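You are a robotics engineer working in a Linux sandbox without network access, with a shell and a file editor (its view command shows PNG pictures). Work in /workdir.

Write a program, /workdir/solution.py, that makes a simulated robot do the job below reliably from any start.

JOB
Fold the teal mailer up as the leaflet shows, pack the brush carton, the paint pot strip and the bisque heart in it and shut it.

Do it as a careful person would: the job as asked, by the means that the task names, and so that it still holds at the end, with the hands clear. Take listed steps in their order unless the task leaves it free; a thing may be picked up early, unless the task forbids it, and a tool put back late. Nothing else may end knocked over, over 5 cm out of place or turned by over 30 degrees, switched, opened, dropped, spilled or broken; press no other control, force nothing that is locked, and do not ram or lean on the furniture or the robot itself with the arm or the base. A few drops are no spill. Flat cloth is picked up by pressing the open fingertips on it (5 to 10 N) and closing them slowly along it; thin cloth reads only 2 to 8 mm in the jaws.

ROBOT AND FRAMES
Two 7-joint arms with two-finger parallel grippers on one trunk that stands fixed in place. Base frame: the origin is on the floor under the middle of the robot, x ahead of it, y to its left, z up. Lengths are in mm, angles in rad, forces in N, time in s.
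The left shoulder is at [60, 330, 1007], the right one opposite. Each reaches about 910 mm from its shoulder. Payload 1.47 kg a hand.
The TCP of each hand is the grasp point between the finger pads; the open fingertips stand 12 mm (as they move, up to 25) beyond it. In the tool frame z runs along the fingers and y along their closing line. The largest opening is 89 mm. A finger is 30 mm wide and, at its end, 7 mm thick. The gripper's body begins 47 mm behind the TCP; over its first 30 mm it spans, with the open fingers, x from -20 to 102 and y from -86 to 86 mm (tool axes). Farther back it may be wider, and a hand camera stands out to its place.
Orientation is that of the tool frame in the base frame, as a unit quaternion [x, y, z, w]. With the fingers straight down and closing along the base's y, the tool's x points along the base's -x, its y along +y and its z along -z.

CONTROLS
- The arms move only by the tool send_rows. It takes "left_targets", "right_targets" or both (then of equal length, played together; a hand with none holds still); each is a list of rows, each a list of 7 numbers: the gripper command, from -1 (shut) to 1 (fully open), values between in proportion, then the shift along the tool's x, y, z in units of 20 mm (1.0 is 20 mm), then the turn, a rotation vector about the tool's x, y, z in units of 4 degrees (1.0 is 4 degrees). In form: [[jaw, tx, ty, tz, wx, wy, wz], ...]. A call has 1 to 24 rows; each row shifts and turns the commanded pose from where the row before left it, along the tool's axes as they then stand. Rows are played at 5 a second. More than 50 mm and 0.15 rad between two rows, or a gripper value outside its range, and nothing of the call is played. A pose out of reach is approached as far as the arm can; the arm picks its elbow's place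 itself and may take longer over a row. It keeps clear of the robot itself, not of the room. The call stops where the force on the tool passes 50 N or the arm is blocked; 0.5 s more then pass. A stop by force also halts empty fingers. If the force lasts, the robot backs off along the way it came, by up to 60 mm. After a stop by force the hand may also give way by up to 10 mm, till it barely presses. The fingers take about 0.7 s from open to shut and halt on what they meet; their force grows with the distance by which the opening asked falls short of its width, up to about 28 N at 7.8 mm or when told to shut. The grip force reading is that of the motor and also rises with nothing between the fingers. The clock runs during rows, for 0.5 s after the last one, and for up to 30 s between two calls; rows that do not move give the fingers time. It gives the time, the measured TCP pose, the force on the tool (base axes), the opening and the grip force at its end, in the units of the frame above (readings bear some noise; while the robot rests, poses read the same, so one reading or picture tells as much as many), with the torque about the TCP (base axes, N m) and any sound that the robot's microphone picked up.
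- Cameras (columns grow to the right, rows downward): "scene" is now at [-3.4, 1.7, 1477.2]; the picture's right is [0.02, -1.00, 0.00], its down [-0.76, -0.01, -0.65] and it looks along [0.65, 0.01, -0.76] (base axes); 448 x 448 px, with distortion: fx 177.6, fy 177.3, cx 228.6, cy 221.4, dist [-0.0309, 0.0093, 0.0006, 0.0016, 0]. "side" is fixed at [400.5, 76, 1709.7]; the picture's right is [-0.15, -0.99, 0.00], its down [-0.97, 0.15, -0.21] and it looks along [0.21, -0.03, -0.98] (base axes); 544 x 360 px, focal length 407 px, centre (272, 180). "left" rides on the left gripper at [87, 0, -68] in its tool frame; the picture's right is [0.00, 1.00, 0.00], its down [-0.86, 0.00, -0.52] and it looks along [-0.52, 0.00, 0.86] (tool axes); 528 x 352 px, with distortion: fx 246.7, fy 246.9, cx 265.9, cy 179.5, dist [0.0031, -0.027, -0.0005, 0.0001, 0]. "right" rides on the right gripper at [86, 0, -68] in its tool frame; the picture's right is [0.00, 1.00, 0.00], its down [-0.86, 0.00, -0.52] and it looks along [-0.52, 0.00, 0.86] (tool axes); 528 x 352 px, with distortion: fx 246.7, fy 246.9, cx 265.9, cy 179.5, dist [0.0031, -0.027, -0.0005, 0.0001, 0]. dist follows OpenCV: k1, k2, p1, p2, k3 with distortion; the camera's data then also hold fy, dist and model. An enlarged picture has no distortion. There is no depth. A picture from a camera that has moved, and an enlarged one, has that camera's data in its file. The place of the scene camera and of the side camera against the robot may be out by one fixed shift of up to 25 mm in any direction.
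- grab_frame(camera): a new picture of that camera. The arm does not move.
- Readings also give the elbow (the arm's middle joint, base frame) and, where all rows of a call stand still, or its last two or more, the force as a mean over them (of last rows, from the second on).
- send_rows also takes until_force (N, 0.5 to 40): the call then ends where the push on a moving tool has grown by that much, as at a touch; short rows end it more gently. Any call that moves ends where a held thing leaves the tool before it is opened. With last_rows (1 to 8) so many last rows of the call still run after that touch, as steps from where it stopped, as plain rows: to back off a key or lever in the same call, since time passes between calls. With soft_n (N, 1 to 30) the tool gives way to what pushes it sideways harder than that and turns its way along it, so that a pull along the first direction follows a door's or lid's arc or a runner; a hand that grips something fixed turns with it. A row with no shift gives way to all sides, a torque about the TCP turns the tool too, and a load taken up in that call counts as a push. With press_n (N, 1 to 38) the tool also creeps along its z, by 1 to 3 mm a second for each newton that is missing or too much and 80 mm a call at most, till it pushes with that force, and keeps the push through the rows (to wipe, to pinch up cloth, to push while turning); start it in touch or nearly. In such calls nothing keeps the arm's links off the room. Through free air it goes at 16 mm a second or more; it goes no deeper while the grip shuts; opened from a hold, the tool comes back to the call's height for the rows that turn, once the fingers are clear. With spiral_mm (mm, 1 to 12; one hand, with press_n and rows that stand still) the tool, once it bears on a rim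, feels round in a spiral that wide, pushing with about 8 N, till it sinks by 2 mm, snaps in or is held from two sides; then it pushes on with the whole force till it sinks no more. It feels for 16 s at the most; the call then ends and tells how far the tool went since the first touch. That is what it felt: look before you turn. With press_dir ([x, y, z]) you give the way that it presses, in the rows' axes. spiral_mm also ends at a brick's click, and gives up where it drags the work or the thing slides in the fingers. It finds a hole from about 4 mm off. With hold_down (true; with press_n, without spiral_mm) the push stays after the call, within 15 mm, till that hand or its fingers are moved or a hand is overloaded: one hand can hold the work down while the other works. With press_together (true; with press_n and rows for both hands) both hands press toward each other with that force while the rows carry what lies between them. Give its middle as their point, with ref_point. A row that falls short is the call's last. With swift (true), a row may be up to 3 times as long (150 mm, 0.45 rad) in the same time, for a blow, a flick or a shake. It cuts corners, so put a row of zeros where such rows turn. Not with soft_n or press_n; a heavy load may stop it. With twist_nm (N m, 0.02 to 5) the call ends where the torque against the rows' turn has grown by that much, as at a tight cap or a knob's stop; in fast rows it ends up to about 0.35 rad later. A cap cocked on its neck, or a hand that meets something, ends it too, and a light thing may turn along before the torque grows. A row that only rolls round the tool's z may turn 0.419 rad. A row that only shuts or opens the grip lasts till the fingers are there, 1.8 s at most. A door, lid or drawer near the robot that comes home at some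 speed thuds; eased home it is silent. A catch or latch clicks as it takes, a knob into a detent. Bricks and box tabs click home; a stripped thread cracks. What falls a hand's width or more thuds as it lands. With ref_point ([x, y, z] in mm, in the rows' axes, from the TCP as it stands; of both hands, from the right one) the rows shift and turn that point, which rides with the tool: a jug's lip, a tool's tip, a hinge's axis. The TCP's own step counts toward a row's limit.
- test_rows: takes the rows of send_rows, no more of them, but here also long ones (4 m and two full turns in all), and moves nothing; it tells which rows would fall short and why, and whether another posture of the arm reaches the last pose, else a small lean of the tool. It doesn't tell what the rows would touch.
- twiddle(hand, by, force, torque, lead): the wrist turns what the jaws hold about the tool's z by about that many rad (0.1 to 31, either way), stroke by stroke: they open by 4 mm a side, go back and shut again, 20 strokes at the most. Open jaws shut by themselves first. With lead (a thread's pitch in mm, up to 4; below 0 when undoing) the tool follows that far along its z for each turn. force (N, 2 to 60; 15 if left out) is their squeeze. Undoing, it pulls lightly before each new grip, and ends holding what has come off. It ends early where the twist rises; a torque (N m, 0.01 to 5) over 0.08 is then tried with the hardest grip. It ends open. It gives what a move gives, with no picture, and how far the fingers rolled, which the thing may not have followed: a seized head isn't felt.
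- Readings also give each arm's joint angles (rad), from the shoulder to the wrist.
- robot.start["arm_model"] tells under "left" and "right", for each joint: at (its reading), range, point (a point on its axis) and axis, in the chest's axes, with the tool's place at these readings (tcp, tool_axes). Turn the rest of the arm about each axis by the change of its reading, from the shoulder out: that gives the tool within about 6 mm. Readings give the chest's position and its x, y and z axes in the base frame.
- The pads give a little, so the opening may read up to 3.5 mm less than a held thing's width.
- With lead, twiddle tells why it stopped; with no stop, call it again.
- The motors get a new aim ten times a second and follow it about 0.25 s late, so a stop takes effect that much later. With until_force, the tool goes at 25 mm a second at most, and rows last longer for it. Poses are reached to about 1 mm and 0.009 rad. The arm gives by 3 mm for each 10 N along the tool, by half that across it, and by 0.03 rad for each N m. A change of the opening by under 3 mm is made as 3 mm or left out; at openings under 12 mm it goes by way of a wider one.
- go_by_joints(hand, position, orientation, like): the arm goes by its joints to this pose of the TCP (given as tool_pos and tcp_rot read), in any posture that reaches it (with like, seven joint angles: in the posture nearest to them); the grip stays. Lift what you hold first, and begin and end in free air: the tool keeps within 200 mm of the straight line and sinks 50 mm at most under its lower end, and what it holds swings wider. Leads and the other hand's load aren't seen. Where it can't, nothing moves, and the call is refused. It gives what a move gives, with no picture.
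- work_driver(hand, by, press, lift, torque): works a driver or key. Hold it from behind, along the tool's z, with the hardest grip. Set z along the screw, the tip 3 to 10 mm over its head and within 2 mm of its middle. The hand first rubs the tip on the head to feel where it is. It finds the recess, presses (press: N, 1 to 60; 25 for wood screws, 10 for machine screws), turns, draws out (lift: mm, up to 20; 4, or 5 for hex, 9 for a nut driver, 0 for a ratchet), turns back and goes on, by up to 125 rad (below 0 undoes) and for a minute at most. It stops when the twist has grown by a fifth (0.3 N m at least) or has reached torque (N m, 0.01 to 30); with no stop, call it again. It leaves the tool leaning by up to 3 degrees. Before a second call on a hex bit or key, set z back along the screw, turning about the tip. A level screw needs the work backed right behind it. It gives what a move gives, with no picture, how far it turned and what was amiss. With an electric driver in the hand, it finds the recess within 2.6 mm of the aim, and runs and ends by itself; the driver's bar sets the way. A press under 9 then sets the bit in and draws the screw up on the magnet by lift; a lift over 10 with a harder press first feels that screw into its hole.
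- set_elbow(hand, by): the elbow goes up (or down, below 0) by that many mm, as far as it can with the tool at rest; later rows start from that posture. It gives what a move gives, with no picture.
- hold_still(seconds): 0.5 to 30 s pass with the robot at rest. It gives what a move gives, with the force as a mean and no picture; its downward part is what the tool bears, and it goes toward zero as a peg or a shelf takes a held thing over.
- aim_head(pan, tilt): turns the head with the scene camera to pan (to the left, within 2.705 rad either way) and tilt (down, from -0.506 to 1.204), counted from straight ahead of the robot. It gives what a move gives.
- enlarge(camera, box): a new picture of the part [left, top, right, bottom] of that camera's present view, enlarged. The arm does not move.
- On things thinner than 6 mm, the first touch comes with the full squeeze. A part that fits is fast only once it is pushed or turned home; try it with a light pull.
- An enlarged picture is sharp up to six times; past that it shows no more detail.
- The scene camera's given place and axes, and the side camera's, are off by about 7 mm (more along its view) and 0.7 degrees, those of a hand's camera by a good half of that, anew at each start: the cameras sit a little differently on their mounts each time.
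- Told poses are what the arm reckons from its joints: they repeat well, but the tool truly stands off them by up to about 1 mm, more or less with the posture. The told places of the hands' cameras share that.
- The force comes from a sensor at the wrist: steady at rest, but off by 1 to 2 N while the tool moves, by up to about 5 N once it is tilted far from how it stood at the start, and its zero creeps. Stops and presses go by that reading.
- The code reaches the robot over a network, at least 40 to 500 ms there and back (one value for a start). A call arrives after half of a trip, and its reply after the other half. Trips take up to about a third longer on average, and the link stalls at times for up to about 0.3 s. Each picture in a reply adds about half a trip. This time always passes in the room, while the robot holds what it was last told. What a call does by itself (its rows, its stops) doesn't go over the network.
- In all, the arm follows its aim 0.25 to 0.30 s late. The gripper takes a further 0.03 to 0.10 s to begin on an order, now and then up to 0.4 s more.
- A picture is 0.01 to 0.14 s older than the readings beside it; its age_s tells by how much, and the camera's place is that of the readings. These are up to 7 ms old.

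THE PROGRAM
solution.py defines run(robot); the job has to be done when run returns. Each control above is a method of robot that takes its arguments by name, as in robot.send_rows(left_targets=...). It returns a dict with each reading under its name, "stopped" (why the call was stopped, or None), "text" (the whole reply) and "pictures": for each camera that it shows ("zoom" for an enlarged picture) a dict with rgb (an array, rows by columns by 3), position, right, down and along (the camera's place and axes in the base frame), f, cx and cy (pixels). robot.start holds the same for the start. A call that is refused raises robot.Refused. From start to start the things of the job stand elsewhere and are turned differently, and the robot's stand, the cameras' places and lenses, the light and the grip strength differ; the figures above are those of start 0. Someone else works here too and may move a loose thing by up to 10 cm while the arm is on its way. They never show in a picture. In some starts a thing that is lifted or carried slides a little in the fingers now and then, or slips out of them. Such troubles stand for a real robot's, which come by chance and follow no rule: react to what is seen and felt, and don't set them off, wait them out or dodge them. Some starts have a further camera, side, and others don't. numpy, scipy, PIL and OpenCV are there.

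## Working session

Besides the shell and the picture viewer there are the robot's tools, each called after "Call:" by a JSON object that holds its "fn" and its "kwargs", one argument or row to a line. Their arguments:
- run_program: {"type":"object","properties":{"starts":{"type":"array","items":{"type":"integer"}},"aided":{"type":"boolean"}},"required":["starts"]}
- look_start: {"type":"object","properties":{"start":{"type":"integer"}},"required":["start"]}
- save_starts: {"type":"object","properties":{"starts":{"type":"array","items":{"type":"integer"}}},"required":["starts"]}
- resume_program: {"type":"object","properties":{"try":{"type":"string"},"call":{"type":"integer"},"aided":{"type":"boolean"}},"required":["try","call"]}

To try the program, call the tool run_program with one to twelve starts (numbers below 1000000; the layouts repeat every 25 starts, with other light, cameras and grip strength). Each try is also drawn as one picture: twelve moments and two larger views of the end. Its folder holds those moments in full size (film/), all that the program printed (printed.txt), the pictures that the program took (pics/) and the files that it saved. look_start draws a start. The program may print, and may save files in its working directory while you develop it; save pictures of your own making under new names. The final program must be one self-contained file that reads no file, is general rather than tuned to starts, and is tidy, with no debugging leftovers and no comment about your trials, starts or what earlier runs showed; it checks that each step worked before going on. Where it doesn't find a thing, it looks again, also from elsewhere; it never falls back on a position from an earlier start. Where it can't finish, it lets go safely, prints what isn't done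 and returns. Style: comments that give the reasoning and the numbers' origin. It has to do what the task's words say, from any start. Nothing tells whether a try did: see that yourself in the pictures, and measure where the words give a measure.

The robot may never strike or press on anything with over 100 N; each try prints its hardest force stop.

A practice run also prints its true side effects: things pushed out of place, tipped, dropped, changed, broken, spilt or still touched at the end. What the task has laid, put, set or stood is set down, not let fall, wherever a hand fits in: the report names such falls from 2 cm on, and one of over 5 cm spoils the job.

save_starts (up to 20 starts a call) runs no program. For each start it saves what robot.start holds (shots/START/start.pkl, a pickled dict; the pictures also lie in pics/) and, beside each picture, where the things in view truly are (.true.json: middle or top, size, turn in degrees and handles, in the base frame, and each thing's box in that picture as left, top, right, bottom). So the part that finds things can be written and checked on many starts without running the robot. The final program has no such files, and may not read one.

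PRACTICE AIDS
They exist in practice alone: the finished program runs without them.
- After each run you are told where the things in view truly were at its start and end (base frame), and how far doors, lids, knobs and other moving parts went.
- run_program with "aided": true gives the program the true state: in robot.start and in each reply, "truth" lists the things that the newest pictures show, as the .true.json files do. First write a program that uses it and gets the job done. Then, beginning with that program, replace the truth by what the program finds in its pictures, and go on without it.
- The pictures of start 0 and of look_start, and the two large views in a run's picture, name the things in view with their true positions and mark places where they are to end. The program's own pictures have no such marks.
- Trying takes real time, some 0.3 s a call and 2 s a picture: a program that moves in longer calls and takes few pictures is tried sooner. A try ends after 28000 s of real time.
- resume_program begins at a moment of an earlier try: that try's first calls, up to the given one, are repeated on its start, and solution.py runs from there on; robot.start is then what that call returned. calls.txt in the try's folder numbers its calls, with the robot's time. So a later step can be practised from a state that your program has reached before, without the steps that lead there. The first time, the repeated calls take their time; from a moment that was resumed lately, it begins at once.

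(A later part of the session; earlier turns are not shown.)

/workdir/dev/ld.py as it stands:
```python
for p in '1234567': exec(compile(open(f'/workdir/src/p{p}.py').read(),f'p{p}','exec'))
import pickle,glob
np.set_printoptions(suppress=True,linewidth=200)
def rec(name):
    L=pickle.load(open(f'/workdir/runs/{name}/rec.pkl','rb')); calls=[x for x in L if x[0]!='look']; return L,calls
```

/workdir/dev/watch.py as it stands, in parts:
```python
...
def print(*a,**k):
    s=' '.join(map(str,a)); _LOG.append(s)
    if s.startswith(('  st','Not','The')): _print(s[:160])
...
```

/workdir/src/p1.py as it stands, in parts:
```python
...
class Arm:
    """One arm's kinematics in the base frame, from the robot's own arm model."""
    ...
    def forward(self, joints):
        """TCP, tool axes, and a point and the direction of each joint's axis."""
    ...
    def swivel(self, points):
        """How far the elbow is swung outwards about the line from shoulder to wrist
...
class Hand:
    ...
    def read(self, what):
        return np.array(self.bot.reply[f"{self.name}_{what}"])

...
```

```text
truly, parts that move: teal mailer left front ear turns from 90 (shut) to 0 (open) degrees: -0 at the start, -6.8 to 168.5 on the way, 89.4 at the end; teal mailer front wall turns from 90 (shut) to 0 (open) degrees: 0 at the start, -1.7 to 138.1 on the way, 89.2 at the end; teal mailer right inner wall turns from 90 (shut) to 0 (open) degrees: -0 at the start, -0 to 109.8 on the way, 86.8 at the end; teal mailer right wall top turns from 90 (shut) to 0 (open) degrees: -0 at the start, -0 to 92.4 on the way, 92.4 at the end; teal mailer right outer wall turns from 90 (shut) to 0 (open) degrees: -0 at the start, -0 to 90.6 on the way, 89.5 at the end; teal mailer left outer wall turns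 from 90 (shut) to 0 (open) degrees: -0 at the start, -0.1 to 90.6 on the way, 89.5 at the end; teal mailer right front ear turns from 90 (shut) to 0 (open) degrees: -0 at the start, -6.8 to 164.8 on the way, 89.4 at the end; teal mailer right back ear turns from 90 (shut) to 0 (open) degrees: 0 at the start, -26.1 to 172 on the way, 89.4 at the end
The mailer is folded, packed and shut.

start 34: the program ran to its end; ended at 1159 s after 599 calls; force stops 0; side effects: none; picture: runs/056_start34/film.png
truly, at the start (base frame, mm): teal mailer middle [600.0, -56.0, 751.0], turned -103.0 degrees; brush carton middle [637.0, -307.0, 758.0], turned -94.0 degrees; teal mailer inside top [604.0, -57.0, 753.0], turned -103.0 degrees; paint pot strip middle [697.0, 215.0, 758.0], turned 162.0 degrees; bisque heart middle [732.0, -373.0, 758.0], turned -79.0 degrees; teal mailer left front ear middle [552.0, 57.0, 751.0], turned to -0.0 degrees (shut 90.0, open 0.0); teal mailer front wall middle [529.0, -40.0, 751.0], turned to 0.0 degrees (shut 90.0, open 0.0); teal mailer left outer wall middle [625.0, 53.0, 751.0], turned to -0.0 degrees (shut 90.0, open 0.0); teal mailer left wall top middle [632.0, 84.0, 751.0], turned to -0.0 degrees (shut 90.0, open 0.0); teal mailer left inner wall middle [639.0, 114.0, 751.0], turned to -0.0 degrees (shut 90.0, open 0.0); teal mailer right front ear middle [508.0, -137.0, 751.0], turned to -0.0 degrees (shut 90.0, open 0.0); teal mailer right inner wall middle [562.0, -227.0, 751.0], turned to -0.0 degrees (shut 90.0, open 0.0); teal mailer right wall top middle [569.0, -197.0, 751.0], turned to -0.0 degrees (shut 90.0, open 0.0); teal mailer left back ear middle [693.0, 25.0, 751.0], turned to 0.0 degrees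 (shut 90.0, open 0.0); teal mailer right outer wall middle [576.0, -165.0, 751.0], turned to -0.0 degrees (shut 90.0, open 0.0); drying fan plug middle [515.0, -472.0, 865.0], turned 0.0 degrees
truly, at the end (base frame, mm): teal mailer middle [579.0, 93.0, 751.0], turned -92.0 degrees; brush carton middle [567.0, 92.0, 761.0], turned -94.0 degrees; teal mailer inside top [583.0, 93.0, 753.0], turned -92.0 degrees; paint pot strip middle [602.0, 90.0, 761.0], turned 87.0 degrees; bisque heart middle [587.0, 86.0, 777.0], turned -48.0 degrees; teal mailer left wall top middle [582.0, 173.0, 808.0], turned to 93.0 degrees (shut 90.0, open 0.0); teal mailer right wall top middle [575.0, 13.0, 808.0], turned to 91.8 degrees (shut 90.0, open 0.0); teal mailer left outer wall middle [582.0, 176.0, 780.0], turned to 89.5 degrees (shut 90.0, open 0.0); teal mailer left front ear middle [556.0, 174.0, 779.0], turned to 89.4 degrees (shut 90.0, open 0.0); teal mailer right outer wall middle [575.0, 10.0, 780.0], turned to 89.5 degrees (shut 90.0, open 0.0); teal mailer left inner wall middle [582.0, 169.0, 780.0], turned to 86.3 degrees (shut 90.0, open 0.0); teal mailer right front ear middle [549.0, 14.0, 779.0], turned to 89.3 degrees (shut 90.0, open 0.0); teal mailer left lid wing middle [583.0, 163.0, 786.0], turned to 96.0 degrees (shut 90.0, open 0.0); teal mailer right inner wall middle [576.0, 17.0, 781.0], turned to 87.5 degrees (shut 90.0, open 0.0); teal mailer right lid wing middle [577.0, 21.0, 786.0], turned to 89.1 degrees (shut 90.0, open 0.0); teal mailer left back ear middle [608.0, 172.0, 778.0], turned to 89.4 degrees (shut 90.0, open 0.0)
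truly, parts that move: teal mailer left front ear turns from 90 (shut) to 0 (open) degrees: -0 at the start, -8.3 to 166.7 on the way, 89.4 at the end; teal mailer front wall turns from 90 (shut) to 0 (open) degrees: 0 at the start, -2.3 to 138.8 on the way, 89.2 at the end; teal mailer left outer wall turns from 90 (shut) to 0 (open) degrees: -0 at the start, -0.2 to 90.6 on the way, 89.5 at the end; teal mailer left wall top turns from 90 (shut) to 0 (open) degrees: -0 at the start, -0 to 99.1 on the way, 93 at the end; teal mailer left inner wall turns from 90 (shut) to 0 (open) degrees: -0 at the start, -0 to 109 on the way, 86.3 at the end; teal mailer right front ear turns from 90 (shut) to 0 (open) degrees: -0 at the start, -8.3 to 163.2 on the way, 89.3 at the end; teal mailer right inner wall turns from 90 (shut) to 0 (open) degrees: -0 at the start, -0 to 110.1 on the way, 87.5 at the end; teal mailer right wall top turns from 90 (shut) to 0 (open) degrees: -0 at the start, -0 to 91.8 on the way, 91.8 at the end
The mailer is folded, packed and shut.

start 36: the program ran to its end; ended at 1021 s after 571 calls; force stops 0; side effects: none; picture: runs/056_start36/film.png
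truly, at the start (base frame, mm): teal mailer middle [566.0, 59.0, 751.0], turned -98.0 degrees; brush carton middle [599.0, -206.0, 758.0], turned -70.0 degrees; teal mailer inside top [570.0, 59.0, 753.0], turned -98.0 degrees; paint pot strip middle [751.0, 235.0, 758.0], turned -87.0 degrees; bisque heart middle [507.0, -268.0, 758.0], turned 36.0 degrees; teal mailer left front ear middle [509.0, 168.0, 751.0], turned to -0.0 degrees (shut 90.0, open 0.0); teal mailer front wall middle [493.0, 70.0, 751.0], turned to 0.0 degrees (shut 90.0, open 0.0); teal mailer left outer wall middle [582.0, 170.0, 751.0], turned to -0.0 degrees (shut 90.0, open 0.0); teal mailer left wall top middle [587.0, 202.0, 751.0], turned to -0.0 degrees (shut 90.0, open 0.0); teal mailer left inner wall middle [591.0, 232.0, 751.0], turned to -0.0 degrees (shut 90.0, open 0.0); teal mailer right inner wall middle [542.0, -114.0, 751.0], turned to -0.0 degrees (shut 90.0, open 0.0); drying fan plug middle [515.0, -422.0, 865.0], turned 0.0 degrees; teal mailer right wall top middle [546.0, -83.0, 751.0], turned to -0.0 degrees (shut 90.0, open 0.0); teal mailer right front ear middle [481.0, -29.0, 751.0], turned to -0.0 degrees (shut 90.0, open 0.0); teal mailer right outer wall middle [550.0, -52.0, 751.0], turned to -0.0 degrees (shut 90.0, open 0.0); teal mailer left back ear middle [652.0, 148.0, 751.0], turned to 0.0 degrees (shut 90.0, open 0.0)
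truly, at the end (base frame, mm): teal mailer middle [579.0, 128.0, 751.0], turned -91.0 degrees; brush carton middle [568.0, 128.0, 761.0], turned 89.0 degrees; teal mailer inside top [583.0, 128.0, 753.0], turned -91.0 degrees; paint pot strip middle [600.0, 128.0, 761.0], turned -91.0 degrees; bisque heart middle [586.0, 127.0, 777.0], turned 89.0 degrees; teal mailer left wall top middle [580.0, 209.0, 808.0], turned to 90.8 degrees (shut 90.0, open 0.0); teal mailer right wall top middle [578.0, 48.0, 808.0], turned to 92.3 degrees (shut 90.0, open 0.0); teal mailer left outer wall middle [580.0, 212.0, 780.0], turned to 89.5 degrees (shut 90.0, open 0.0); teal mailer left front ear middle [554.0, 209.0, 779.0], turned to 89.5 degrees (shut 90.0, open 0.0); teal mailer right outer wall middle [578.0, 45.0, 780.0], turned to 89.5 degrees (shut 90.0, open 0.0); teal mailer left inner wall middle [580.0, 205.0, 781.0], turned to 88.4 degrees (shut 90.0, open 0.0); teal mailer right front ear middle [552.0, 49.0, 779.0], turned to 89.4 degrees (shut 90.0, open 0.0); teal mailer left lid wing middle [582.0, 199.0, 786.0], turned to 94.1 degrees (shut 90.0, open 0.0); teal mailer right inner wall middle [578.0, 52.0, 781.0], turned to 87.0 degrees (shut 90.0, open 0.0); teal mailer left back ear middle [606.0, 208.0, 778.0], turned to 89.4 degrees (shut 90.0, open 0.0); teal mailer right lid wing middle [580.0, 56.0, 786.0], turned to 89.1 degrees (shut 90.0, open 0.0)
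truly, parts that move: teal mailer left front ear turns from 90 (shut) to 0 (open) degrees: -0 at the start, -5.3 to 168.3 on the way, 89.5 at the end; teal mailer front wall turns from 90 (shut) to 0 (open) degrees: 0 at the start, -2.5 to 137.3 on the way, 89.3 at the end; teal mailer left outer wall turns from 90 (shut) to 0 (open) degrees: -0 at the start, -2.8 to 90.6 on the way, 89.5 at the end; teal mailer left wall top turns from 90 (shut) to 0 (open) degrees: -0 at the start, -0 to 99 on the way, 90.8 at the end; teal mailer left inner wall turns from 90 (shut) to 0 (open) degrees: -0 at the start, -0 to 108.8 on the way, 88.4 at the end; teal mailer right inner wall turns from 90 (shut) to 0 (open) degrees: -0 at the start, -0 to 109.7 on the way, 87 at the end; teal mailer right wall top turns from 90 (shut) to 0 (open) degrees: -0 at the start, -0 to 92.3 on the way, 92.3 at the end; teal mailer right front ear turns from 90 (shut) to 0 (open) degrees: -0 at the start, -5.3 to 166.8 on the way, 89.4 at the end
The mailer is folded, packed and shut.

start 38: the program ran to its end; ended at 912 s after 562 calls; force stops 0; side effects: none; picture: runs/056_start38/film.png
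truly, at the start (base frame, mm): teal mailer middle [564.0, -7.0, 751.0], turned -112.0 degrees; brush carton middle [695.0, -283.0, 758.0], turned 51.0 degrees; teal mailer inside top [568.0, -8.0, 753.0], turned -112.0 degrees; paint pot strip middle [549.0, 260.0, 758.0], turned 172.0 degrees; bisque heart middle [579.0, -236.0, 758.0], turned -124.0 degrees; teal mailer left front ear middle [535.0, 113.0, 751.0], turned to -0.0 degrees (shut 90.0, open 0.0); teal mailer front wall middle [496.0, 21.0, 751.0], turned to 0.0 degrees (shut 90.0, open 0.0); teal mailer left outer wall middle [606.0, 97.0, 751.0], turned to -0.0 degrees (shut 90.0, open 0.0); teal mailer left wall top middle [618.0, 127.0, 751.0], turned to -0.0 degrees (shut 90.0, open 0.0); teal mailer left inner wall middle [630.0, 155.0, 751.0], turned to -0.0 degrees (shut 90.0, open 0.0); teal mailer right front ear middle [460.0, -72.0, 751.0], turned to -0.0 degrees (shut 90.0, open 0.0); drying fan plug middle [515.0, -422.0, 865.0], turned 0.0 degrees; drying fan vanes middle [600.0, -787.0, 1015.0], turned to 0.0 degrees (shut 0.0, open 180.0); teal mailer left back ear middle [669.0, 58.0, 751.0], turned to 0.0 degrees (shut 90.0, open 0.0); teal mailer right outer wall middle [522.0, -111.0, 751.0], turned to -0.0 degrees (shut 90.0, open 0.0); teal mailer back wall middle [633.0, -35.0, 751.0], turned to -0.0 degrees (shut 90.0, open 0.0)
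truly, at the end (base frame, mm): teal mailer middle [575.0, 113.0, 751.0], turned -89.0 degrees; brush carton middle [562.0, 112.0, 761.0], turned -90.0 degrees; teal mailer inside top [579.0, 113.0, 753.0], turned -89.0 degrees; paint pot strip middle [597.0, 110.0, 761.0], turned -89.0 degrees; bisque heart middle [581.0, 113.0, 777.0], turned 1.0 degrees; teal mailer left wall top middle [574.0, 194.0, 809.0], turned to 88.9 degrees (shut 90.0, open 0.0); teal mailer right wall top middle [576.0, 33.0, 808.0], turned to 92.1 degrees (shut 90.0, open 0.0); teal mailer left outer wall middle [574.0, 197.0, 780.0], turned to 89.5 degrees (shut 90.0, open 0.0); teal mailer right outer wall middle [577.0, 30.0, 780.0], turned to 89.5 degrees (shut 90.0, open 0.0); teal mailer left front ear middle [548.0, 193.0, 779.0], turned to 89.4 degrees (shut 90.0, open 0.0); teal mailer left inner wall middle [574.0, 190.0, 781.0], turned to 90.3 degrees (shut 90.0, open 0.0); teal mailer right front ear middle [550.0, 33.0, 779.0], turned to 89.3 degrees (shut 90.0, open 0.0); teal mailer left lid wing middle [576.0, 184.0, 786.0], turned to 94.2 degrees (shut 90.0, open 0.0); teal mailer left back ear middle [600.0, 194.0, 778.0], turned to 89.4 degrees (shut 90.0, open 0.0); teal mailer right inner wall middle [576.0, 37.0, 781.0], turned to 87.2 degrees (shut 90.0, open 0.0); teal mailer right lid wing middle [578.0, 41.0, 786.0], turned to 89.1 degrees (shut 90.0, open 0.0)
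truly, parts that move: teal mailer left front ear turns from 90 (shut) to 0 (open) degrees: -0 at the start, -6.7 to 171.6 on the way, 89.4 at the end; teal mailer front wall turns from 90 (shut) to 0 (open) degrees: 0 at the start, -2.4 to 137.9 on the way, 89.3 at the end; teal mailer left outer wall turns from 90 (shut) to 0 (open) degrees: -0 at the start, -0.1 to 90.6 on the way, 89.5 at the end; teal mailer left wall top turns from 90 (shut) to 0 (open) degrees: -0 at the start, -0 to 99 on the way, 88.9 at the end; teal mailer left inner wall turns from 90 (shut) to 0 (open) degrees: -0 at the start, -0 to 109 on the way, 90.3 at the end; teal mailer right front ear turns from 90 (shut) to 0 (open) degrees: -0 at the start, -6.7 to 167.1 on the way, 89.3 at the end; drying fan vanes turns from 0 (shut) to 180 (open) degrees: 0 at the start, 0 to 0 on the way, 0 at the end; teal mailer left back ear turns from 90 (shut) to 0 (open) degrees: 0 at the start, -19.5 to 172 on the way, 89.4 at the end
The mailer is folded, packed and shut.

start 39: the program ran to its end; ended at 1111 s after 607 calls; force stops 0; side effects: none; picture: runs/056_start39/film.png
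truly, at the start (base frame, mm): teal mailer middle [601.0, 33.0, 751.0], turned -65.0 degrees; brush carton middle [701.0, -282.0, 758.0], turned -93.0 degrees; teal mailer inside top [605.0, 35.0, 753.0], turned -65.0 degrees; paint pot strip middle [633.0, 297.0, 758.0], turned 5.0 degrees; bisque heart middle [573.0, -199.0, 758.0], turned 149.0 degrees; drying fan plug middle [515.0, -422.0, 865.0], turned 0.0 degrees; teal mailer left front ear middle [494.0, 93.0, 751.0], turned to -0.0 degrees (shut 90.0, open 0.0); teal mailer left inner wall middle [529.0, 192.0, 751.0], turned to -0.0 degrees (shut 90.0, open 0.0); teal mailer left wall top middle [541.0, 164.0, 751.0], turned to -0.0 degrees (shut 90.0, open 0.0); teal mailer left outer wall middle [555.0, 135.0, 751.0], turned to -0.0 degrees (shut 90.0, open 0.0); teal mailer front wall middle [534.0, 2.0, 751.0], turned to 0.0 degrees (shut 90.0, open 0.0); teal mailer left back ear middle [626.0, 154.0, 751.0], turned to 0.0 degrees (shut 90.0, open 0.0); teal mailer right front ear middle [577.0, -87.0, 751.0], turned to -0.0 degrees (shut 90.0, open 0.0); teal mailer back wall middle [669.0, 64.0, 751.0], turned to -0.0 degrees (shut 90.0, open 0.0); teal mailer left lid wing middle [696.0, 178.0, 751.0], turned to 0.0 degrees (shut 90.0, open 0.0); teal mailer right wall top middle [661.0, -98.0, 751.0], turned to -0.0 degrees (shut 90.0, open 0.0)
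truly, at the end (base frame, mm): teal mailer middle [570.0, 121.0, 751.0], turned -88.0 degrees; brush carton middle [557.0, 121.0, 761.0], turned -89.0 degrees; teal mailer inside top [574.0, 121.0, 753.0], turned -88.0 degrees; paint pot strip middle [592.0, 121.0, 761.0], turned -88.0 degrees; bisque heart middle [575.0, 121.0, 777.0], turned -179.0 degrees; teal mailer left wall top middle [567.0, 201.0, 808.0], turned to 91.7 degrees (shut 90.0, open 0.0); teal mailer right wall top middle [573.0, 41.0, 808.0], turned to 92.0 degrees (shut 90.0, open 0.0); teal mailer left outer wall middle [567.0, 204.0, 780.0], turned to 89.5 degrees (shut 90.0, open 0.0); teal mailer right outer wall middle [573.0, 37.0, 780.0], turned to 89.5 degrees (shut 90.0, open 0.0); teal mailer right front ear middle [547.0, 40.0, 779.0], turned to 89.3 degrees (shut 90.0, open 0.0); teal mailer left front ear middle [541.0, 200.0, 779.0], turned to 89.4 degrees (shut 90.0, open 0.0); teal mailer left inner wall middle [567.0, 197.0, 781.0], turned to 87.6 degrees (shut 90.0, open 0.0); teal mailer left lid wing middle [569.0, 191.0, 786.0], turned to 94.2 degrees (shut 90.0, open 0.0); teal mailer right inner wall middle [573.0, 44.0, 781.0], turned to 87.2 degrees (shut 90.0, open 0.0); teal mailer left back ear middle [592.0, 202.0, 778.0], turned to 89.4 degrees (shut 90.0, open 0.0); teal mailer right lid wing middle [575.0, 49.0, 786.0], turned to 89.1 degrees (shut 90.0, open 0.0)
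truly, parts that move: teal mailer left front ear turns from 90 (shut) to 0 (open) degrees: -0 at the start, -6.8 to 165.5 on the way, 89.4 at the end; teal mailer left inner wall turns from 90 (shut) to 0 (open) degrees: -0 at the start, -0 to 108.5 on the way, 87.6 at the end; teal mailer left wall top turns from 90 (shut) to 0 (open) degrees: -0 at the start, -0 to 99.1 on the way, 91.7 at the end; teal mailer left outer wall turns from 90 (shut) to 0 (open) degrees: -0 at the start, -0.2 to 90.6 on the way, 89.5 at the end; teal mailer front wall turns from 90 (shut) to 0 (open) degrees: 0 at the start, -2.1 to 138 on the way, 89.3 at the end; teal mailer left back ear turns from 90 (shut) to 0 (open) degrees: 0 at the start, -22.5 to 172 on the way, 89.4 at the end; teal mailer right front ear turns from 90 (shut) to 0 (open) degrees: -0 at the start, -6.8 to 166.1 on the way, 89.3 at the end; teal mailer back wall turns from 90 (shut) to 0 (open) degrees: -0 at the start, -0.1 to 144.4 on the way, 91.1 at the end
  starting over, as stopped in row 5 (right hand): the arm was blocked; the commanded pose is now the measured one
The mailer is folded, packed and shut.

start 40: the program ran to its end; ended at 967 s after 586 calls; force stops 0; side effects: none; picture: runs/056_start40/film.png
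truly, at the start (base frame, mm): teal mailer middle [605.0, 111.0, 751.0], turned -78.0 degrees; brush carton middle [594.0, -202.0, 758.0], turned -14.0 degrees; teal mailer inside top [609.0, 111.0, 753.0], turned -78.0 degrees; paint pot strip middle [501.0, 338.0, 758.0], turned -97.0 degrees; bisque heart middle [772.0, -183.0, 758.0], turned -36.0 degrees; teal mailer left front ear middle [513.0, 192.0, 751.0], turned to -0.0 degrees (shut 90.0, open 0.0); teal mailer right front ear middle [555.0, -2.0, 751.0], turned to -0.0 degrees (shut 90.0, open 0.0); teal mailer left wall top middle [574.0, 251.0, 751.0], turned to -0.0 degrees (shut 90.0, open 0.0); teal mailer left inner wall middle [568.0, 281.0, 751.0], turned to -0.0 degrees (shut 90.0, open 0.0); teal mailer left outer wall middle [581.0, 220.0, 751.0], turned to -0.0 degrees (shut 90.0, open 0.0); drying fan plug middle [515.0, -372.0, 865.0], turned 0.0 degrees; teal mailer front wall middle [533.0, 95.0, 751.0], turned to 0.0 degrees (shut 90.0, open 0.0); teal mailer right wall top middle [635.0, -30.0, 751.0], turned to -0.0 degrees (shut 90.0, open 0.0); teal mailer right inner wall middle [642.0, -60.0, 751.0], turned to -0.0 degrees (shut 90.0, open 0.0); teal mailer right outer wall middle [628.0, 1.0, 751.0], turned to -0.0 degrees (shut 90.0, open 0.0); teal mailer left back ear middle [654.0, 223.0, 751.0], turned to 0.0 degrees (shut 90.0, open 0.0)
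truly, at the end (base frame, mm): teal mailer middle [581.0, 173.0, 751.0], turned -90.0 degrees; brush carton middle [569.0, 172.0, 761.0], turned 89.0 degrees; teal mailer inside top [585.0, 173.0, 753.0], turned -90.0 degrees; paint pot strip middle [602.0, 173.0, 761.0], turned -90.0 degrees; bisque heart middle [585.0, 172.0, 777.0], turned -2.0 degrees; teal mailer left wall top middle [581.0, 253.0, 808.0], turned to 92.4 degrees (shut 90.0, open 0.0); teal mailer right wall top middle [581.0, 93.0, 808.0], turned to 92.2 degrees (shut 90.0, open 0.0); teal mailer left outer wall middle [581.0, 257.0, 780.0], turned to 89.5 degrees (shut 90.0, open 0.0); teal mailer left front ear middle [554.0, 253.0, 779.0], turned to 89.4 degrees (shut 90.0, open 0.0); teal mailer right outer wall middle [581.0, 90.0, 780.0], turned to 89.5 degrees (shut 90.0, open 0.0); teal mailer left inner wall middle [581.0, 250.0, 781.0], turned to 86.8 degrees (shut 90.0, open 0.0); teal mailer left lid wing middle [582.0, 244.0, 786.0], turned to 93.0 degrees (shut 90.0, open 0.0); teal mailer right front ear middle [555.0, 93.0, 779.0], turned to 89.3 degrees (shut 90.0, open 0.0); teal mailer left back ear middle [606.0, 253.0, 778.0], turned to 89.4 degrees (shut 90.0, open 0.0); teal mailer right inner wall middle [581.0, 97.0, 781.0], turned to 87.1 degrees (shut 90.0, open 0.0); teal mailer right lid wing middle [583.0, 101.0, 786.0], turned to 89.1 degrees (shut 90.0, open 0.0)
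truly, parts that move: teal mailer left front ear turns from 90 (shut) to 0 (open) degrees: -0 at the start, -6.2 to 168.2 on the way, 89.4 at the end; teal mailer right front ear turns from 90 (shut) to 0 (open) degrees: -0 at the start, -6.2 to 165 on the way, 89.3 at the end; teal mailer left wall top turns from 90 (shut) to 0 (open) degrees: -0 at the start, -0 to 99.2 on the way, 92.4 at the end; teal mailer left inner wall turns from 90 (shut) to 0 (open) degrees: -0 at the start, -0 to 109.4 on the way, 86.8 at the end; teal mailer left outer wall turns from 90 (shut) to 0 (open) degrees: -0 at the start, -0 to 90.6 on the way, 89.5 at the end; teal mailer front wall turns from 90 (shut) to 0 (open) degrees: 0 at the start, -2.3 to 137.8 on the way, 89.2 at the end; teal mailer right wall top turns from 90 (shut) to 0 (open) degrees: -0 at the start, -0 to 92.2 on the way, 92.2 at the end; teal mailer right inner wall turns from 90 (shut) to 0 (open) degrees: -0 at the start, -0 to 109.5 on the way, 87.1 at the end
  starting over, as stopped in row 5 (right hand): the arm was blocked; the commanded pose is now the measured one
The mailer is folded, packed and shut.

start 41: the program ran to its end; ended at 1274 s after 627 calls; force stops 0; side effects: none; picture: runs/056_start41/film.png
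truly, at the start (base frame, mm): teal mailer middle [559.0, 62.0, 751.0], turned -66.0 degrees; brush carton middle [769.0, -75.0, 758.0], turned -33.0 degrees; teal mailer inside top [562.0, 64.0, 753.0], turned -66.0 degrees; paint pot strip middle [772.0, 377.0, 758.0], turned -123.0 degrees; bisque heart middle [511.0, -119.0, 758.0], turned 33.0 degrees; drying fan plug middle [515.0, -322.0, 865.0], turned 0.0 degrees; teal mailer left inner wall middle [487.0, 222.0, 751.0], turned to -0.0 degrees (shut 90.0, open 0.0); teal mailer left wall top middle [500.0, 194.0, 751.0], turned to -0.0 degrees (shut 90.0, open 0.0); teal mailer left front ear middle [452.0, 124.0, 751.0], turned to -0.0 degrees (shut 90.0, open 0.0); teal mailer left outer wall middle [513.0, 164.0, 751.0], turned to -0.0 degrees (shut 90.0, open 0.0); teal mailer right front ear middle [533.0, -58.0, 751.0], turned to -0.0 degrees (shut 90.0, open 0.0); teal mailer left back ear middle [584.0, 183.0, 751.0], turned to 0.0 degrees (shut 90.0, open 0.0); teal mailer front wall middle [491.0, 32.0, 751.0], turned to 0.0 degrees (shut 90.0, open 0.0); teal mailer right inner wall middle [630.0, -98.0, 751.0], turned to -0.0 degrees (shut 90.0, open 0.0); teal mailer right wall top middle [617.0, -69.0, 751.0], turned to -0.0 degrees (shut 90.0, open 0.0); teal mailer right outer wall middle [604.0, -40.0, 751.0], turned to -0.0 degrees (shut 90.0, open 0.0)
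truly, at the end (base frame, mm): teal mailer middle [575.0, 219.0, 751.0], turned -88.0 degrees; brush carton middle [564.0, 218.0, 761.0], turned -88.0 degrees; teal mailer inside top [579.0, 219.0, 753.0], turned -88.0 degrees; paint pot strip middle [597.0, 218.0, 761.0], turned -88.0 degrees; bisque heart middle [579.0, 220.0, 777.0], turned -177.0 degrees; teal mailer left wall top middle [572.0, 299.0, 809.0], turned to 90.2 degrees (shut 90.0, open 0.0); teal mailer right wall top middle [578.0, 138.0, 808.0], turned to 92.3 degrees (shut 90.0, open 0.0); teal mailer left outer wall middle [572.0, 302.0, 780.0], turned to 89.5 degrees (shut 90.0, open 0.0); teal mailer left front ear middle [546.0, 298.0, 779.0], turned to 89.4 degrees (shut 90.0, open 0.0); teal mailer left inner wall middle [572.0, 295.0, 781.0], turned to 89.1 degrees (shut 90.0, open 0.0); teal mailer right outer wall middle [578.0, 135.0, 780.0], turned to 89.5 degrees (shut 90.0, open 0.0); teal mailer left lid wing middle [574.0, 289.0, 786.0], turned to 95.2 degrees (shut 90.0, open 0.0); teal mailer left back ear middle [597.0, 300.0, 778.0], turned to 89.4 degrees (shut 90.0, open 0.0); teal mailer right front ear middle [552.0, 138.0, 779.0], turned to 89.4 degrees (shut 90.0, open 0.0); teal mailer right inner wall middle [578.0, 142.0, 781.0], turned to 87.0 degrees (shut 90.0, open 0.0); teal mailer right lid wing middle [579.0, 146.0, 786.0], turned to 89.1 degrees (shut 90.0, open 0.0)
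truly, parts that move: teal mailer left inner wall turns from 90 (shut) to 0 (open) degrees: -0 at the start, -0 to 109.8 on the way, 89.1 at the end; teal mailer left wall top turns from 90 (shut) to 0 (open) degrees: -0 at the start, -0 to 98.7 on the way, 90.2 at the end; teal mailer left front ear turns from 90 (shut) to 0 (open) degrees: -0 at the start, -5.3 to 165.7 on the way, 89.4 at the end; teal mailer left outer wall turns from 90 (shut) to 0 (open) degrees: -0 at the start, -0.4 to 90.6 on the way, 89.5 at the end; teal mailer right front ear turns from 90 (shut) to 0 (open) degrees: -0 at the start, -5.3 to 166.4 on the way, 89.4 at the end; teal mailer left back ear turns from 90 (shut) to 0 (open) degrees: 0 at the start, -23.4 to 172 on the way, 89.4 at the end; teal mailer front wall turns from 90 (shut) to 0 (open) degrees: 0 at the start, -1.7 to 137.3 on the way, 89.2 at the end; teal mailer right inner wall turns from 90 (shut) to 0 (open) degrees: -0 at the start, -0 to 109.2 on the way, 87 at the end
The mailer is folded, packed and shut.

start 42: the program ran to its end; ended at 1110 s after 580 calls; force stops 0; side effects: none; picture: runs/056_start42/film.png
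truly, at the start (base frame, mm): teal mailer middle [537.0, 80.0, 751.0], turned -122.0 degrees; brush carton middle [701.0, -199.0, 758.0], turned 163.0 degrees; teal mailer inside top [541.0, 78.0, 753.0], turned -122.0 degrees; paint pot strip middle [534.0, 282.0, 758.0], turned 57.0 degrees; bisque heart middle [501.0, -205.0, 758.0], turned -78.0 degrees; teal mailer right inner wall middle [444.0, -68.0, 751.0], turned to -0.0 degrees (shut 90.0, open 0.0); teal mailer right wall top middle [460.0, -41.0, 751.0], turned to -0.0 degrees (shut 90.0, open 0.0); drying fan plug middle [515.0, -372.0, 865.0], turned 0.0 degrees; teal mailer right outer wall middle [477.0, -14.0, 751.0], turned to -0.0 degrees (shut 90.0, open 0.0); teal mailer right back ear middle [545.0, -43.0, 751.0], turned to 0.0 degrees (shut 90.0, open 0.0); teal mailer right front ear middle [423.0, 35.0, 751.0], turned to -0.0 degrees (shut 90.0, open 0.0); teal mailer left front ear middle [530.0, 203.0, 751.0], turned to -0.0 degrees (shut 90.0, open 0.0); teal mailer front wall middle [475.0, 120.0, 751.0], turned to 0.0 degrees (shut 90.0, open 0.0); teal mailer right lid wing middle [611.0, -76.0, 751.0], turned to 0.0 degrees (shut 90.0, open 0.0); teal mailer back wall middle [600.0, 40.0, 751.0], turned to -0.0 degrees (shut 90.0, open 0.0); teal mailer left outer wall middle [597.0, 175.0, 751.0], turned to -0.0 degrees (shut 90.0, open 0.0)
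truly, at the end (base frame, mm): teal mailer middle [574.0, 167.0, 751.0], turned -90.0 degrees; brush carton middle [561.0, 164.0, 761.0], turned 89.0 degrees; teal mailer inside top [578.0, 167.0, 753.0], turned -90.0 degrees; paint pot strip middle [597.0, 167.0, 761.0], turned 89.0 degrees; bisque heart middle [581.0, 165.0, 777.0], turned 0.0 degrees; teal mailer left wall top middle [574.0, 247.0, 809.0], turned to 90.0 degrees (shut 90.0, open 0.0); teal mailer right wall top middle [574.0, 86.0, 808.0], turned to 92.2 degrees (shut 90.0, open 0.0); teal mailer left outer wall middle [574.0, 250.0, 780.0], turned to 89.5 degrees (shut 90.0, open 0.0); teal mailer right outer wall middle [574.0, 83.0, 780.0], turned to 89.5 degrees (shut 90.0, open 0.0); teal mailer left front ear middle [548.0, 247.0, 779.0], turned to 89.4 degrees (shut 90.0, open 0.0); teal mailer right front ear middle [548.0, 87.0, 779.0], turned to 89.4 degrees (shut 90.0, open 0.0); teal mailer left inner wall middle [574.0, 243.0, 781.0], turned to 89.3 degrees (shut 90.0, open 0.0); teal mailer right inner wall middle [574.0, 90.0, 781.0], turned to 87.0 degrees (shut 90.0, open 0.0); teal mailer right lid wing middle [576.0, 94.0, 786.0], turned to 89.1 degrees (shut 90.0, open 0.0); teal mailer left lid wing middle [576.0, 237.0, 786.0], turned to 94.2 degrees (shut 90.0, open 0.0); teal mailer left back ear middle [600.0, 247.0, 778.0], turned to 89.4 degrees (shut 90.0, open 0.0)
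truly, parts that move: teal mailer right inner wall turns from 90 (shut) to 0 (open) degrees: -0 at the start, -0 to 108.8 on the way, 87 at the end; teal mailer right wall top turns from 90 (shut) to 0 (open) degrees: -0 at the start, -0 to 92.2 on the way, 92.2 at the end; teal mailer right outer wall turns from 90 (shut) to 0 (open) degrees: -0 at the start, -0 to 90.5 on the way, 89.5 at the end; teal mailer right back ear turns from 90 (shut) to 0 (open) degrees: 0 at the start, -26.4 to 172 on the way, 89.4 at the end; teal mailer right front ear turns from 90 (shut) to 0 (open) degrees: -0 at the start, -6.5 to 161.9 on the way, 89.4 at the end; teal mailer left front ear turns from 90 (shut) to 0 (open) degrees: -0 at the start, -6.5 to 167.5 on the way, 89.4 at the end; teal mailer front wall turns from 90 (shut) to 0 (open) degrees: 0 at the start, -2 to 137.9 on the way, 89.3 at the end; teal mailer right lid wing turns from 90 (shut) to 0 (open) degrees: 0 at the start, 0 to 172 on the way, 89.1 at the end
  starting over, as stopped in row 5 (right hand): the arm was blocked; the commanded pose is now the measured one
The mailer is folded, packed and shut.

start 44: the program ran to its end; ended at 1121 s after 595 calls; force stops 0; side effects: none; picture: runs/056_start44/film.png
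truly, at the start (base frame, mm): teal mailer middle [589.0, -40.0, 751.0], turned -91.0 degrees; brush carton middle [675.0, -283.0, 758.0], turned -85.0 degrees; teal mailer inside top [593.0, -40.0, 753.0], turned -91.0 degrees; paint pot strip middle [577.0, 242.0, 758.0], turned 51.0 degrees; bisque heart middle [831.0, -280.0, 758.0], turned 168.0 degrees; teal mailer right inner wall middle [586.0, -215.0, 751.0], turned to -0.0 degrees (shut 90.0, open 0.0); teal mailer right wall top middle [586.0, -184.0, 751.0], turned to -0.0 degrees (shut 90.0, open 0.0); teal mailer right outer wall middle [587.0, -152.0, 751.0], turned to -0.0 degrees (shut 90.0, open 0.0); teal mailer right front ear middle [515.0, -138.0, 751.0], turned to -0.0 degrees (shut 90.0, open 0.0); teal mailer right back ear middle [659.0, -141.0, 751.0], turned to 0.0 degrees (shut 90.0, open 0.0); teal mailer left front ear middle [518.0, 61.0, 751.0], turned to -0.0 degrees (shut 90.0, open 0.0); teal mailer front wall middle [515.0, -39.0, 751.0], turned to 0.0 degrees (shut 90.0, open 0.0); drying fan cord middle [588.0, -570.0, 765.0]; teal mailer right lid wing middle [733.0, -135.0, 751.0], turned to 0.0 degrees (shut 90.0, open 0.0); teal mailer left wall top middle [591.0, 104.0, 751.0], turned to -0.0 degrees (shut 90.0, open 0.0); teal mailer left inner wall middle [592.0, 135.0, 751.0], turned to -0.0 degrees (shut 90.0, open 0.0)
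truly, at the end (base frame, mm): teal mailer middle [598.0, 92.0, 751.0], turned -89.0 degrees; brush carton middle [588.0, 91.0, 761.0], turned 90.0 degrees; teal mailer inside top [602.0, 92.0, 753.0], turned -89.0 degrees; paint pot strip middle [621.0, 91.0, 761.0], turned -90.0 degrees; bisque heart middle [604.0, 91.0, 777.0], turned -179.0 degrees; teal mailer left wall top middle [597.0, 172.0, 808.0], turned to 91.0 degrees (shut 90.0, open 0.0); teal mailer right wall top middle [598.0, 12.0, 808.0], turned to 91.6 degrees (shut 90.0, open 0.0); teal mailer left outer wall middle [597.0, 175.0, 780.0], turned to 89.5 degrees (shut 90.0, open 0.0); teal mailer right outer wall middle [598.0, 8.0, 780.0], turned to 89.5 degrees (shut 90.0, open 0.0); teal mailer left front ear middle [570.0, 172.0, 779.0], turned to 89.4 degrees (shut 90.0, open 0.0); teal mailer right front ear middle [572.0, 11.0, 779.0], turned to 89.3 degrees (shut 90.0, open 0.0); teal mailer left inner wall middle [597.0, 168.0, 781.0], turned to 88.3 degrees (shut 90.0, open 0.0); teal mailer right inner wall middle [598.0, 15.0, 781.0], turned to 87.7 degrees (shut 90.0, open 0.0); teal mailer right lid wing middle [600.0, 19.0, 786.0], turned to 89.0 degrees (shut 90.0, open 0.0); teal mailer left lid wing middle [598.0, 162.0, 786.0], turned to 95.9 degrees (shut 90.0, open 0.0); teal mailer left back ear middle [622.0, 172.0, 778.0], turned to 89.4 degrees (shut 90.0, open 0.0)
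truly, parts that move: teal mailer right inner wall turns from 90 (shut) to 0 (open) degrees: -0 at the start, -0 to 110.9 on the way, 87.7 at the end; teal mailer right wall top turns from 90 (shut) to 0 (open) degrees: -0 at the start, -0 to 91.6 on the way, 91.6 at the end; teal mailer right outer wall turns from 90 (shut) to 0 (open) degrees: -0 at the start, -0 to 90.7 on the way, 89.5 at the end; teal mailer right front ear turns from 90 (shut) to 0 (open) degrees: -0 at the start, -5 to 166.5 on the way, 89.3 at the end; teal mailer right back ear turns from 90 (shut) to 0 (open) degrees: 0 at the start, -25.9 to 172 on the way, 89.4 at the end; teal mailer left front ear turns from 90 (shut) to 0 (open) degrees: -0 at the start, -5 to 165.4 on the way, 89.4 at the end; teal mailer front wall turns from 90 (shut) to 0 (open) degrees: 0 at the start, -2.5 to 137.1 on the way, 89.2 at the end; teal mailer right lid wing turns from 90 (shut) to 0 (open) degrees: 0 at the start, 0 to 172 on the way, 89 at the end
The mailer is folded, packed and shut.

start 45: the program ran to its end; ended at 964 s after 620 calls; force stops 0; side effects: none; picture: runs/056_start45/film.png
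truly, at the start (base frame, mm): teal mailer middle [587.0, 87.0, 751.0], turned -124.0 degrees; brush carton middle [749.0, -234.0, 758.0], turned -76.0 degrees; teal mailer inside top [590.0, 85.0, 753.0], turned -124.0 degrees; paint pot strip middle [805.0, 335.0, 758.0], turned -12.0 degrees; bisque heart middle [630.0, -182.0, 758.0], turned -172.0 degrees; drying fan plug middle [565.0, -372.0, 865.0], turned 0.0 degrees; teal mailer right inner wall middle [489.0, -58.0, 751.0], turned to -0.0 degrees (shut 90.0, open 0.0); teal mailer right wall top middle [507.0, -32.0, 751.0], turned to -0.0 degrees (shut 90.0, open 0.0); teal mailer right outer wall middle [524.0, -6.0, 751.0], turned to -0.0 degrees (shut 90.0, open 0.0); teal mailer front wall middle [526.0, 128.0, 751.0], turned to 0.0 degrees (shut 90.0, open 0.0); teal mailer right back ear middle [592.0, -36.0, 751.0], turned to 0.0 degrees (shut 90.0, open 0.0); teal mailer left front ear middle [582.0, 210.0, 751.0], turned to -0.0 degrees (shut 90.0, open 0.0); teal mailer right front ear middle [471.0, 45.0, 751.0], turned to -0.0 degrees (shut 90.0, open 0.0); teal mailer right lid wing middle [657.0, -71.0, 751.0], turned to 0.0 degrees (shut 90.0, open 0.0); teal mailer left outer wall middle [649.0, 180.0, 751.0], turned to -0.0 degrees (shut 90.0, open 0.0); teal mailer left wall top middle [667.0, 207.0, 751.0], turned to -0.0 degrees (shut 90.0, open 0.0)
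truly, at the end (base frame, mm): teal mailer middle [599.0, 168.0, 751.0], turned -91.0 degrees; brush carton middle [587.0, 167.0, 761.0], turned -91.0 degrees; teal mailer inside top [603.0, 168.0, 753.0], turned -91.0 degrees; paint pot strip middle [621.0, 166.0, 761.0], turned 90.0 degrees; bisque heart middle [605.0, 168.0, 777.0], turned 179.0 degrees; teal mailer right wall top middle [598.0, 88.0, 808.0], turned to 92.3 degrees (shut 90.0, open 0.0); teal mailer left wall top middle [600.0, 248.0, 808.0], turned to 92.4 degrees (shut 90.0, open 0.0); teal mailer right outer wall middle [598.0, 84.0, 780.0], turned to 89.5 degrees (shut 90.0, open 0.0); teal mailer left outer wall middle [600.0, 251.0, 780.0], turned to 89.5 degrees (shut 90.0, open 0.0); teal mailer left front ear middle [573.0, 248.0, 779.0], turned to 89.4 degrees (shut 90.0, open 0.0); teal mailer right front ear middle [571.0, 88.0, 779.0], turned to 89.4 degrees (shut 90.0, open 0.0); teal mailer right inner wall middle [598.0, 92.0, 781.0], turned to 86.9 degrees (shut 90.0, open 0.0); teal mailer right lid wing middle [599.0, 96.0, 786.0], turned to 89.0 degrees (shut 90.0, open 0.0); teal mailer left inner wall middle [600.0, 244.0, 781.0], turned to 86.9 degrees (shut 90.0, open 0.0); teal mailer left lid wing middle [601.0, 238.0, 786.0], turned to 94.3 degrees (shut 90.0, open 0.0); teal mailer right back ear middle [623.0, 88.0, 778.0], turned to 89.4 degrees (shut 90.0, open 0.0)
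truly, parts that move: teal mailer right inner wall turns from 90 (shut) to 0 (open) degrees: -0 at the start, -0 to 102.7 on the way, 86.9 at the end; teal mailer right wall top turns from 90 (shut) to 0 (open) degrees: -0 at the start, -0 to 92.3 on the way, 92.3 at the end; teal mailer right outer wall turns from 90 (shut) to 0 (open) degrees: -0 at the start, -0 to 90.6 on the way, 89.5 at the end; teal mailer front wall turns from 90 (shut) to 0 (open) degrees: 0 at the start, -1.8 to 137.3 on the way, 89.2 at the end; teal mailer right back ear turns from 90 (shut) to 0 (open) degrees: 0 at the start, -25.6 to 172 on the way, 89.4 at the end; teal mailer left front ear turns from 90 (shut) to 0 (open) degrees: -0 at the start, -5.3 to 165.8 on the way, 89.4 at the end; teal mailer right front ear turns from 90 (shut) to 0 (open) degrees: -0 at the start, -5.3 to 168.2 on the way, 89.4 at the end; teal mailer right lid wing turns from 90 (shut) to 0 (open) degrees: 0 at the start, 0 to 172 on the way, 89 at the end
The mailer is folded, packed and shut.
```

```bash
cd /workdir && rm -rf keep/src_056 && cp -r src keep/src_056; for s in 29 39 40 42; do echo == $s; grep -B4 -A1 'blocked' runs/056_start$s/log.txt | sed -E 's/ (l|r)(fe|be|w|t|i)=[-0-9\/]+//g' | cut -c1-110 | head -6; done; grep -c STOP runs/056_*/log.txt | tr '\n' ' '
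```

```text
== 29
    [204 t=365] (569,130,20.2) err(0.5,0.6,0.2) F=80 B=84 mf ([0.41], 1.7)
    [217 t=388] (568,207,-33.3) err(-1.0,-0.9,0.7) F=90/90 B=79/78 mf ([0.28], 1.5)
    [231 t=408] (568,206,-32.9) err(0.5,-0.5,1.1) F=90/90 B=78/78 mf ([0.48], 1.6)
fold the right back ear in
    [233] STOP stopped in row 5 (right hand): the arm was blocked; the commanded pose is now the measured one
  starting over, as stopped in row 5 (right hand): the arm was blocked; the commanded pose is now the measured
== 39
    [214 t=409] (570,90,19.8) err(1.0,-0.3,-0.2) F=81 B=81 mf ([0.29], 1.7)
    [228 t=436] (570,166,-33.4) err(0.6,-0.2,0.6) F=90/90 B=78/77 mf ([0.31], 1.6)
    [243 t=459] (571,167,-33.3) err(0.7,-0.0,0.7) F=90/90 B=77/77 mf ([0.32], 1.4)
fold the right back ear in
    [245] STOP stopped in row 5 (right hand): the arm was blocked; the commanded pose is now the measured one
  starting over, as stopped in row 5 (right hand): the arm was blocked; the commanded pose is now the measured
== 40
    [200 t=344] (570,138,20.3) err(1.6,-0.5,0.3) F=81 B=82 mf ([0.32], 1.7)
    [213 t=367] (570,215,-33.5) err(0.4,-1.5,0.5) F=90/90 B=78/78 mf ([0.37], 1.5)
    [227 t=388] (570,214,-33.3) err(1.0,-1.3,0.7) F=90/90 B=79/77 mf ([0.52], 1.4)
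fold the right back ear in
    [229] STOP stopped in row 5 (right hand): the arm was blocked; the commanded pose is now the measured one
  starting over, as stopped in row 5 (right hand): the arm was blocked; the commanded pose is now the measured
== 42
    [193 t=381] (568,135,20.0) err(-0.4,0.7,0.0) F=81 B=85 mf ([0.44], 1.9)
    [206 t=412] (568,210,-33.5) err(-0.7,-3.2,0.5) F=89/90 B=80/79 mf ([0.48], 1.6)
    [220 t=437] (569,212,-33.1) err(-0.3,-1.7,0.9) F=89/90 B=81/79 L=-9 rwg=7 mf ([1.04], 1.8)
fold the right back ear in
    [222] STOP stopped in row 5 (right hand): the arm was blocked; the commanded pose is now the measured one
  starting over, as stopped in row 5 (right hand): the arm was blocked; the commanded pose is now the measured
runs/056_start26/log.txt:0 runs/056_start29/log.txt:1 runs/056_start31/log.txt:0 runs/056_start34/log.txt:2 runs/056_start36/log.txt:0 runs/056_start38/log.txt:1 runs/056_start39/log.txt:2 runs/056_start40/log.txt:4 runs/056_start41/log.txt:1 runs/056_start42/log.txt:1 runs/056_start44/log.txt:1 runs/056_start45/log.txt:3 
```

```bash
cd /workdir && export OMP_NUM_THREADS=1; cat > dev/armpos.py <<'EOF'
import sys
exec(open('/workdir/dev/ld.py').read())
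def f(name,i,side='right'):
    L,C=rec(name); A=Arm(C[0][2],side); r=C[i][2]
    q=np.array(r[f'{side}_joint angles']); tcp,tool,P,ax=A.forward(q)
    print(name,i,C[i][0][:4],'q',np.round(q,2),'sw',round(A.swivel(P)[0]),'el',np.round(P[3]),'wr',np.round(P[5]),'tcp',np.round(tcp),'F',np.round(r[f'{side}_force']),(r['stopped'] or '')[-70:-40])
    return A
if __name__=='__main__':
    for a in sys.argv[1:]:
        n,i=a.split(':'); A=f(n,int(i))
    print(np.round(A.low,2),np.round(A.high,2))
EOF
python3 dev/armpos.py 056_start29:232 056_start29:233 056_start39:245 056_start40:229 056_start42:222; sed -n '/fold the right back ear/,+4p' runs/056_start29/log.txt | cut -c1-100;  grep -h -A0 -B1 'fold the right back ear' runs/056_start{26,31,34,36,38,41,44,45}/log.txt | cut -c1-45 | grep t=
```

```text
056_start29 232 send q [ 0.05  0.97  0.63  2.38 -0.28 -1.07 -0.55] sw 34 el [ 324. -285. 1138.] wr [ 289. -115.  832.] tcp [460.  76. 800.] F [ 0. -0.  0.] 
056_start29 233 send q [-0.12  1.09  0.6   2.1  -0.57 -0.82 -0.45] sw 34 el [ 342. -333. 1104.] wr [ 398. -149.  810.] tcp [564.  47. 781.] F [-0.  0.  0.] hand): the arm was blocked; th
056_start39 245 send q [-0.24  1.08  0.61  2.15 -0.66 -0.81 -0.44] sw 35 el [ 338. -366. 1106.] wr [ 401. -188.  810.] tcp [568.   6. 781.] F [-1.  0.  1.] hand): the arm was blocked; th
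056_start40 229 send q [-0.09  1.1   0.6   2.07 -0.54 -0.81 -0.46] sw 35 el [ 342. -327. 1101.] wr [ 400. -140.  810.] tcp [567.  55. 781.] F [ 0. -1. -0.] hand): the arm was blocked; th
056_start42 222 send q [-0.09  1.09  0.6   2.08 -0.55 -0.82 -0.45] sw 34 el [ 341. -326. 1104.] wr [ 398. -142.  811.] tcp [565.  53. 781.] F [-0.  0. -0.] hand): the arm was blocked; th
[-3.05 -2.02 -3.05 -0.05 -3.05 -1.66 -3.05] [3.05 2.06 3.05 3.16 3.05 3.11 3.05]
fold the right back ear in
    [233] STOP stopped in row 5 (right hand): the arm was blocked; the commanded pose is now the mea
  starting over, as stopped in row 5 (right hand): the arm was blocked; the commanded pose is now th
    [244 t=430] (571,208,-35.4) err(0.3,0.4,-0.4) F=80 B=80 lfe=99/94 lbe=97 rfe=103/95 rbe=-11/-11 
    [257 t=448] (568,208,-33.5) err(-0.5,-0.9,0.5) F=90/90 B=79/78 lfe=99/94 lbe=97/94 rfe=103/95 rb
    [238 t=378] (569,161,-33.0) err(-0.2,-1.1
    [238 t=408] (570,210,-33.0) err(1.3,-1.2,
    [230 t=471] (571,162,-33.2) err(2.3,-1.0,
    [239 t=445] (567,170,-33.5) err(-0.8,-2.0
    [227 t=385] (568,161,-33.4) err(0.1,-1.3,
    [246 t=517] (570,259,-33.5) err(0.8,-1.4,
    [234 t=459] (593,160,-33.6) err(1.9,-1.2,
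    [207 t=331] (591,211,-33.3) err(0.8,-0.8,
```

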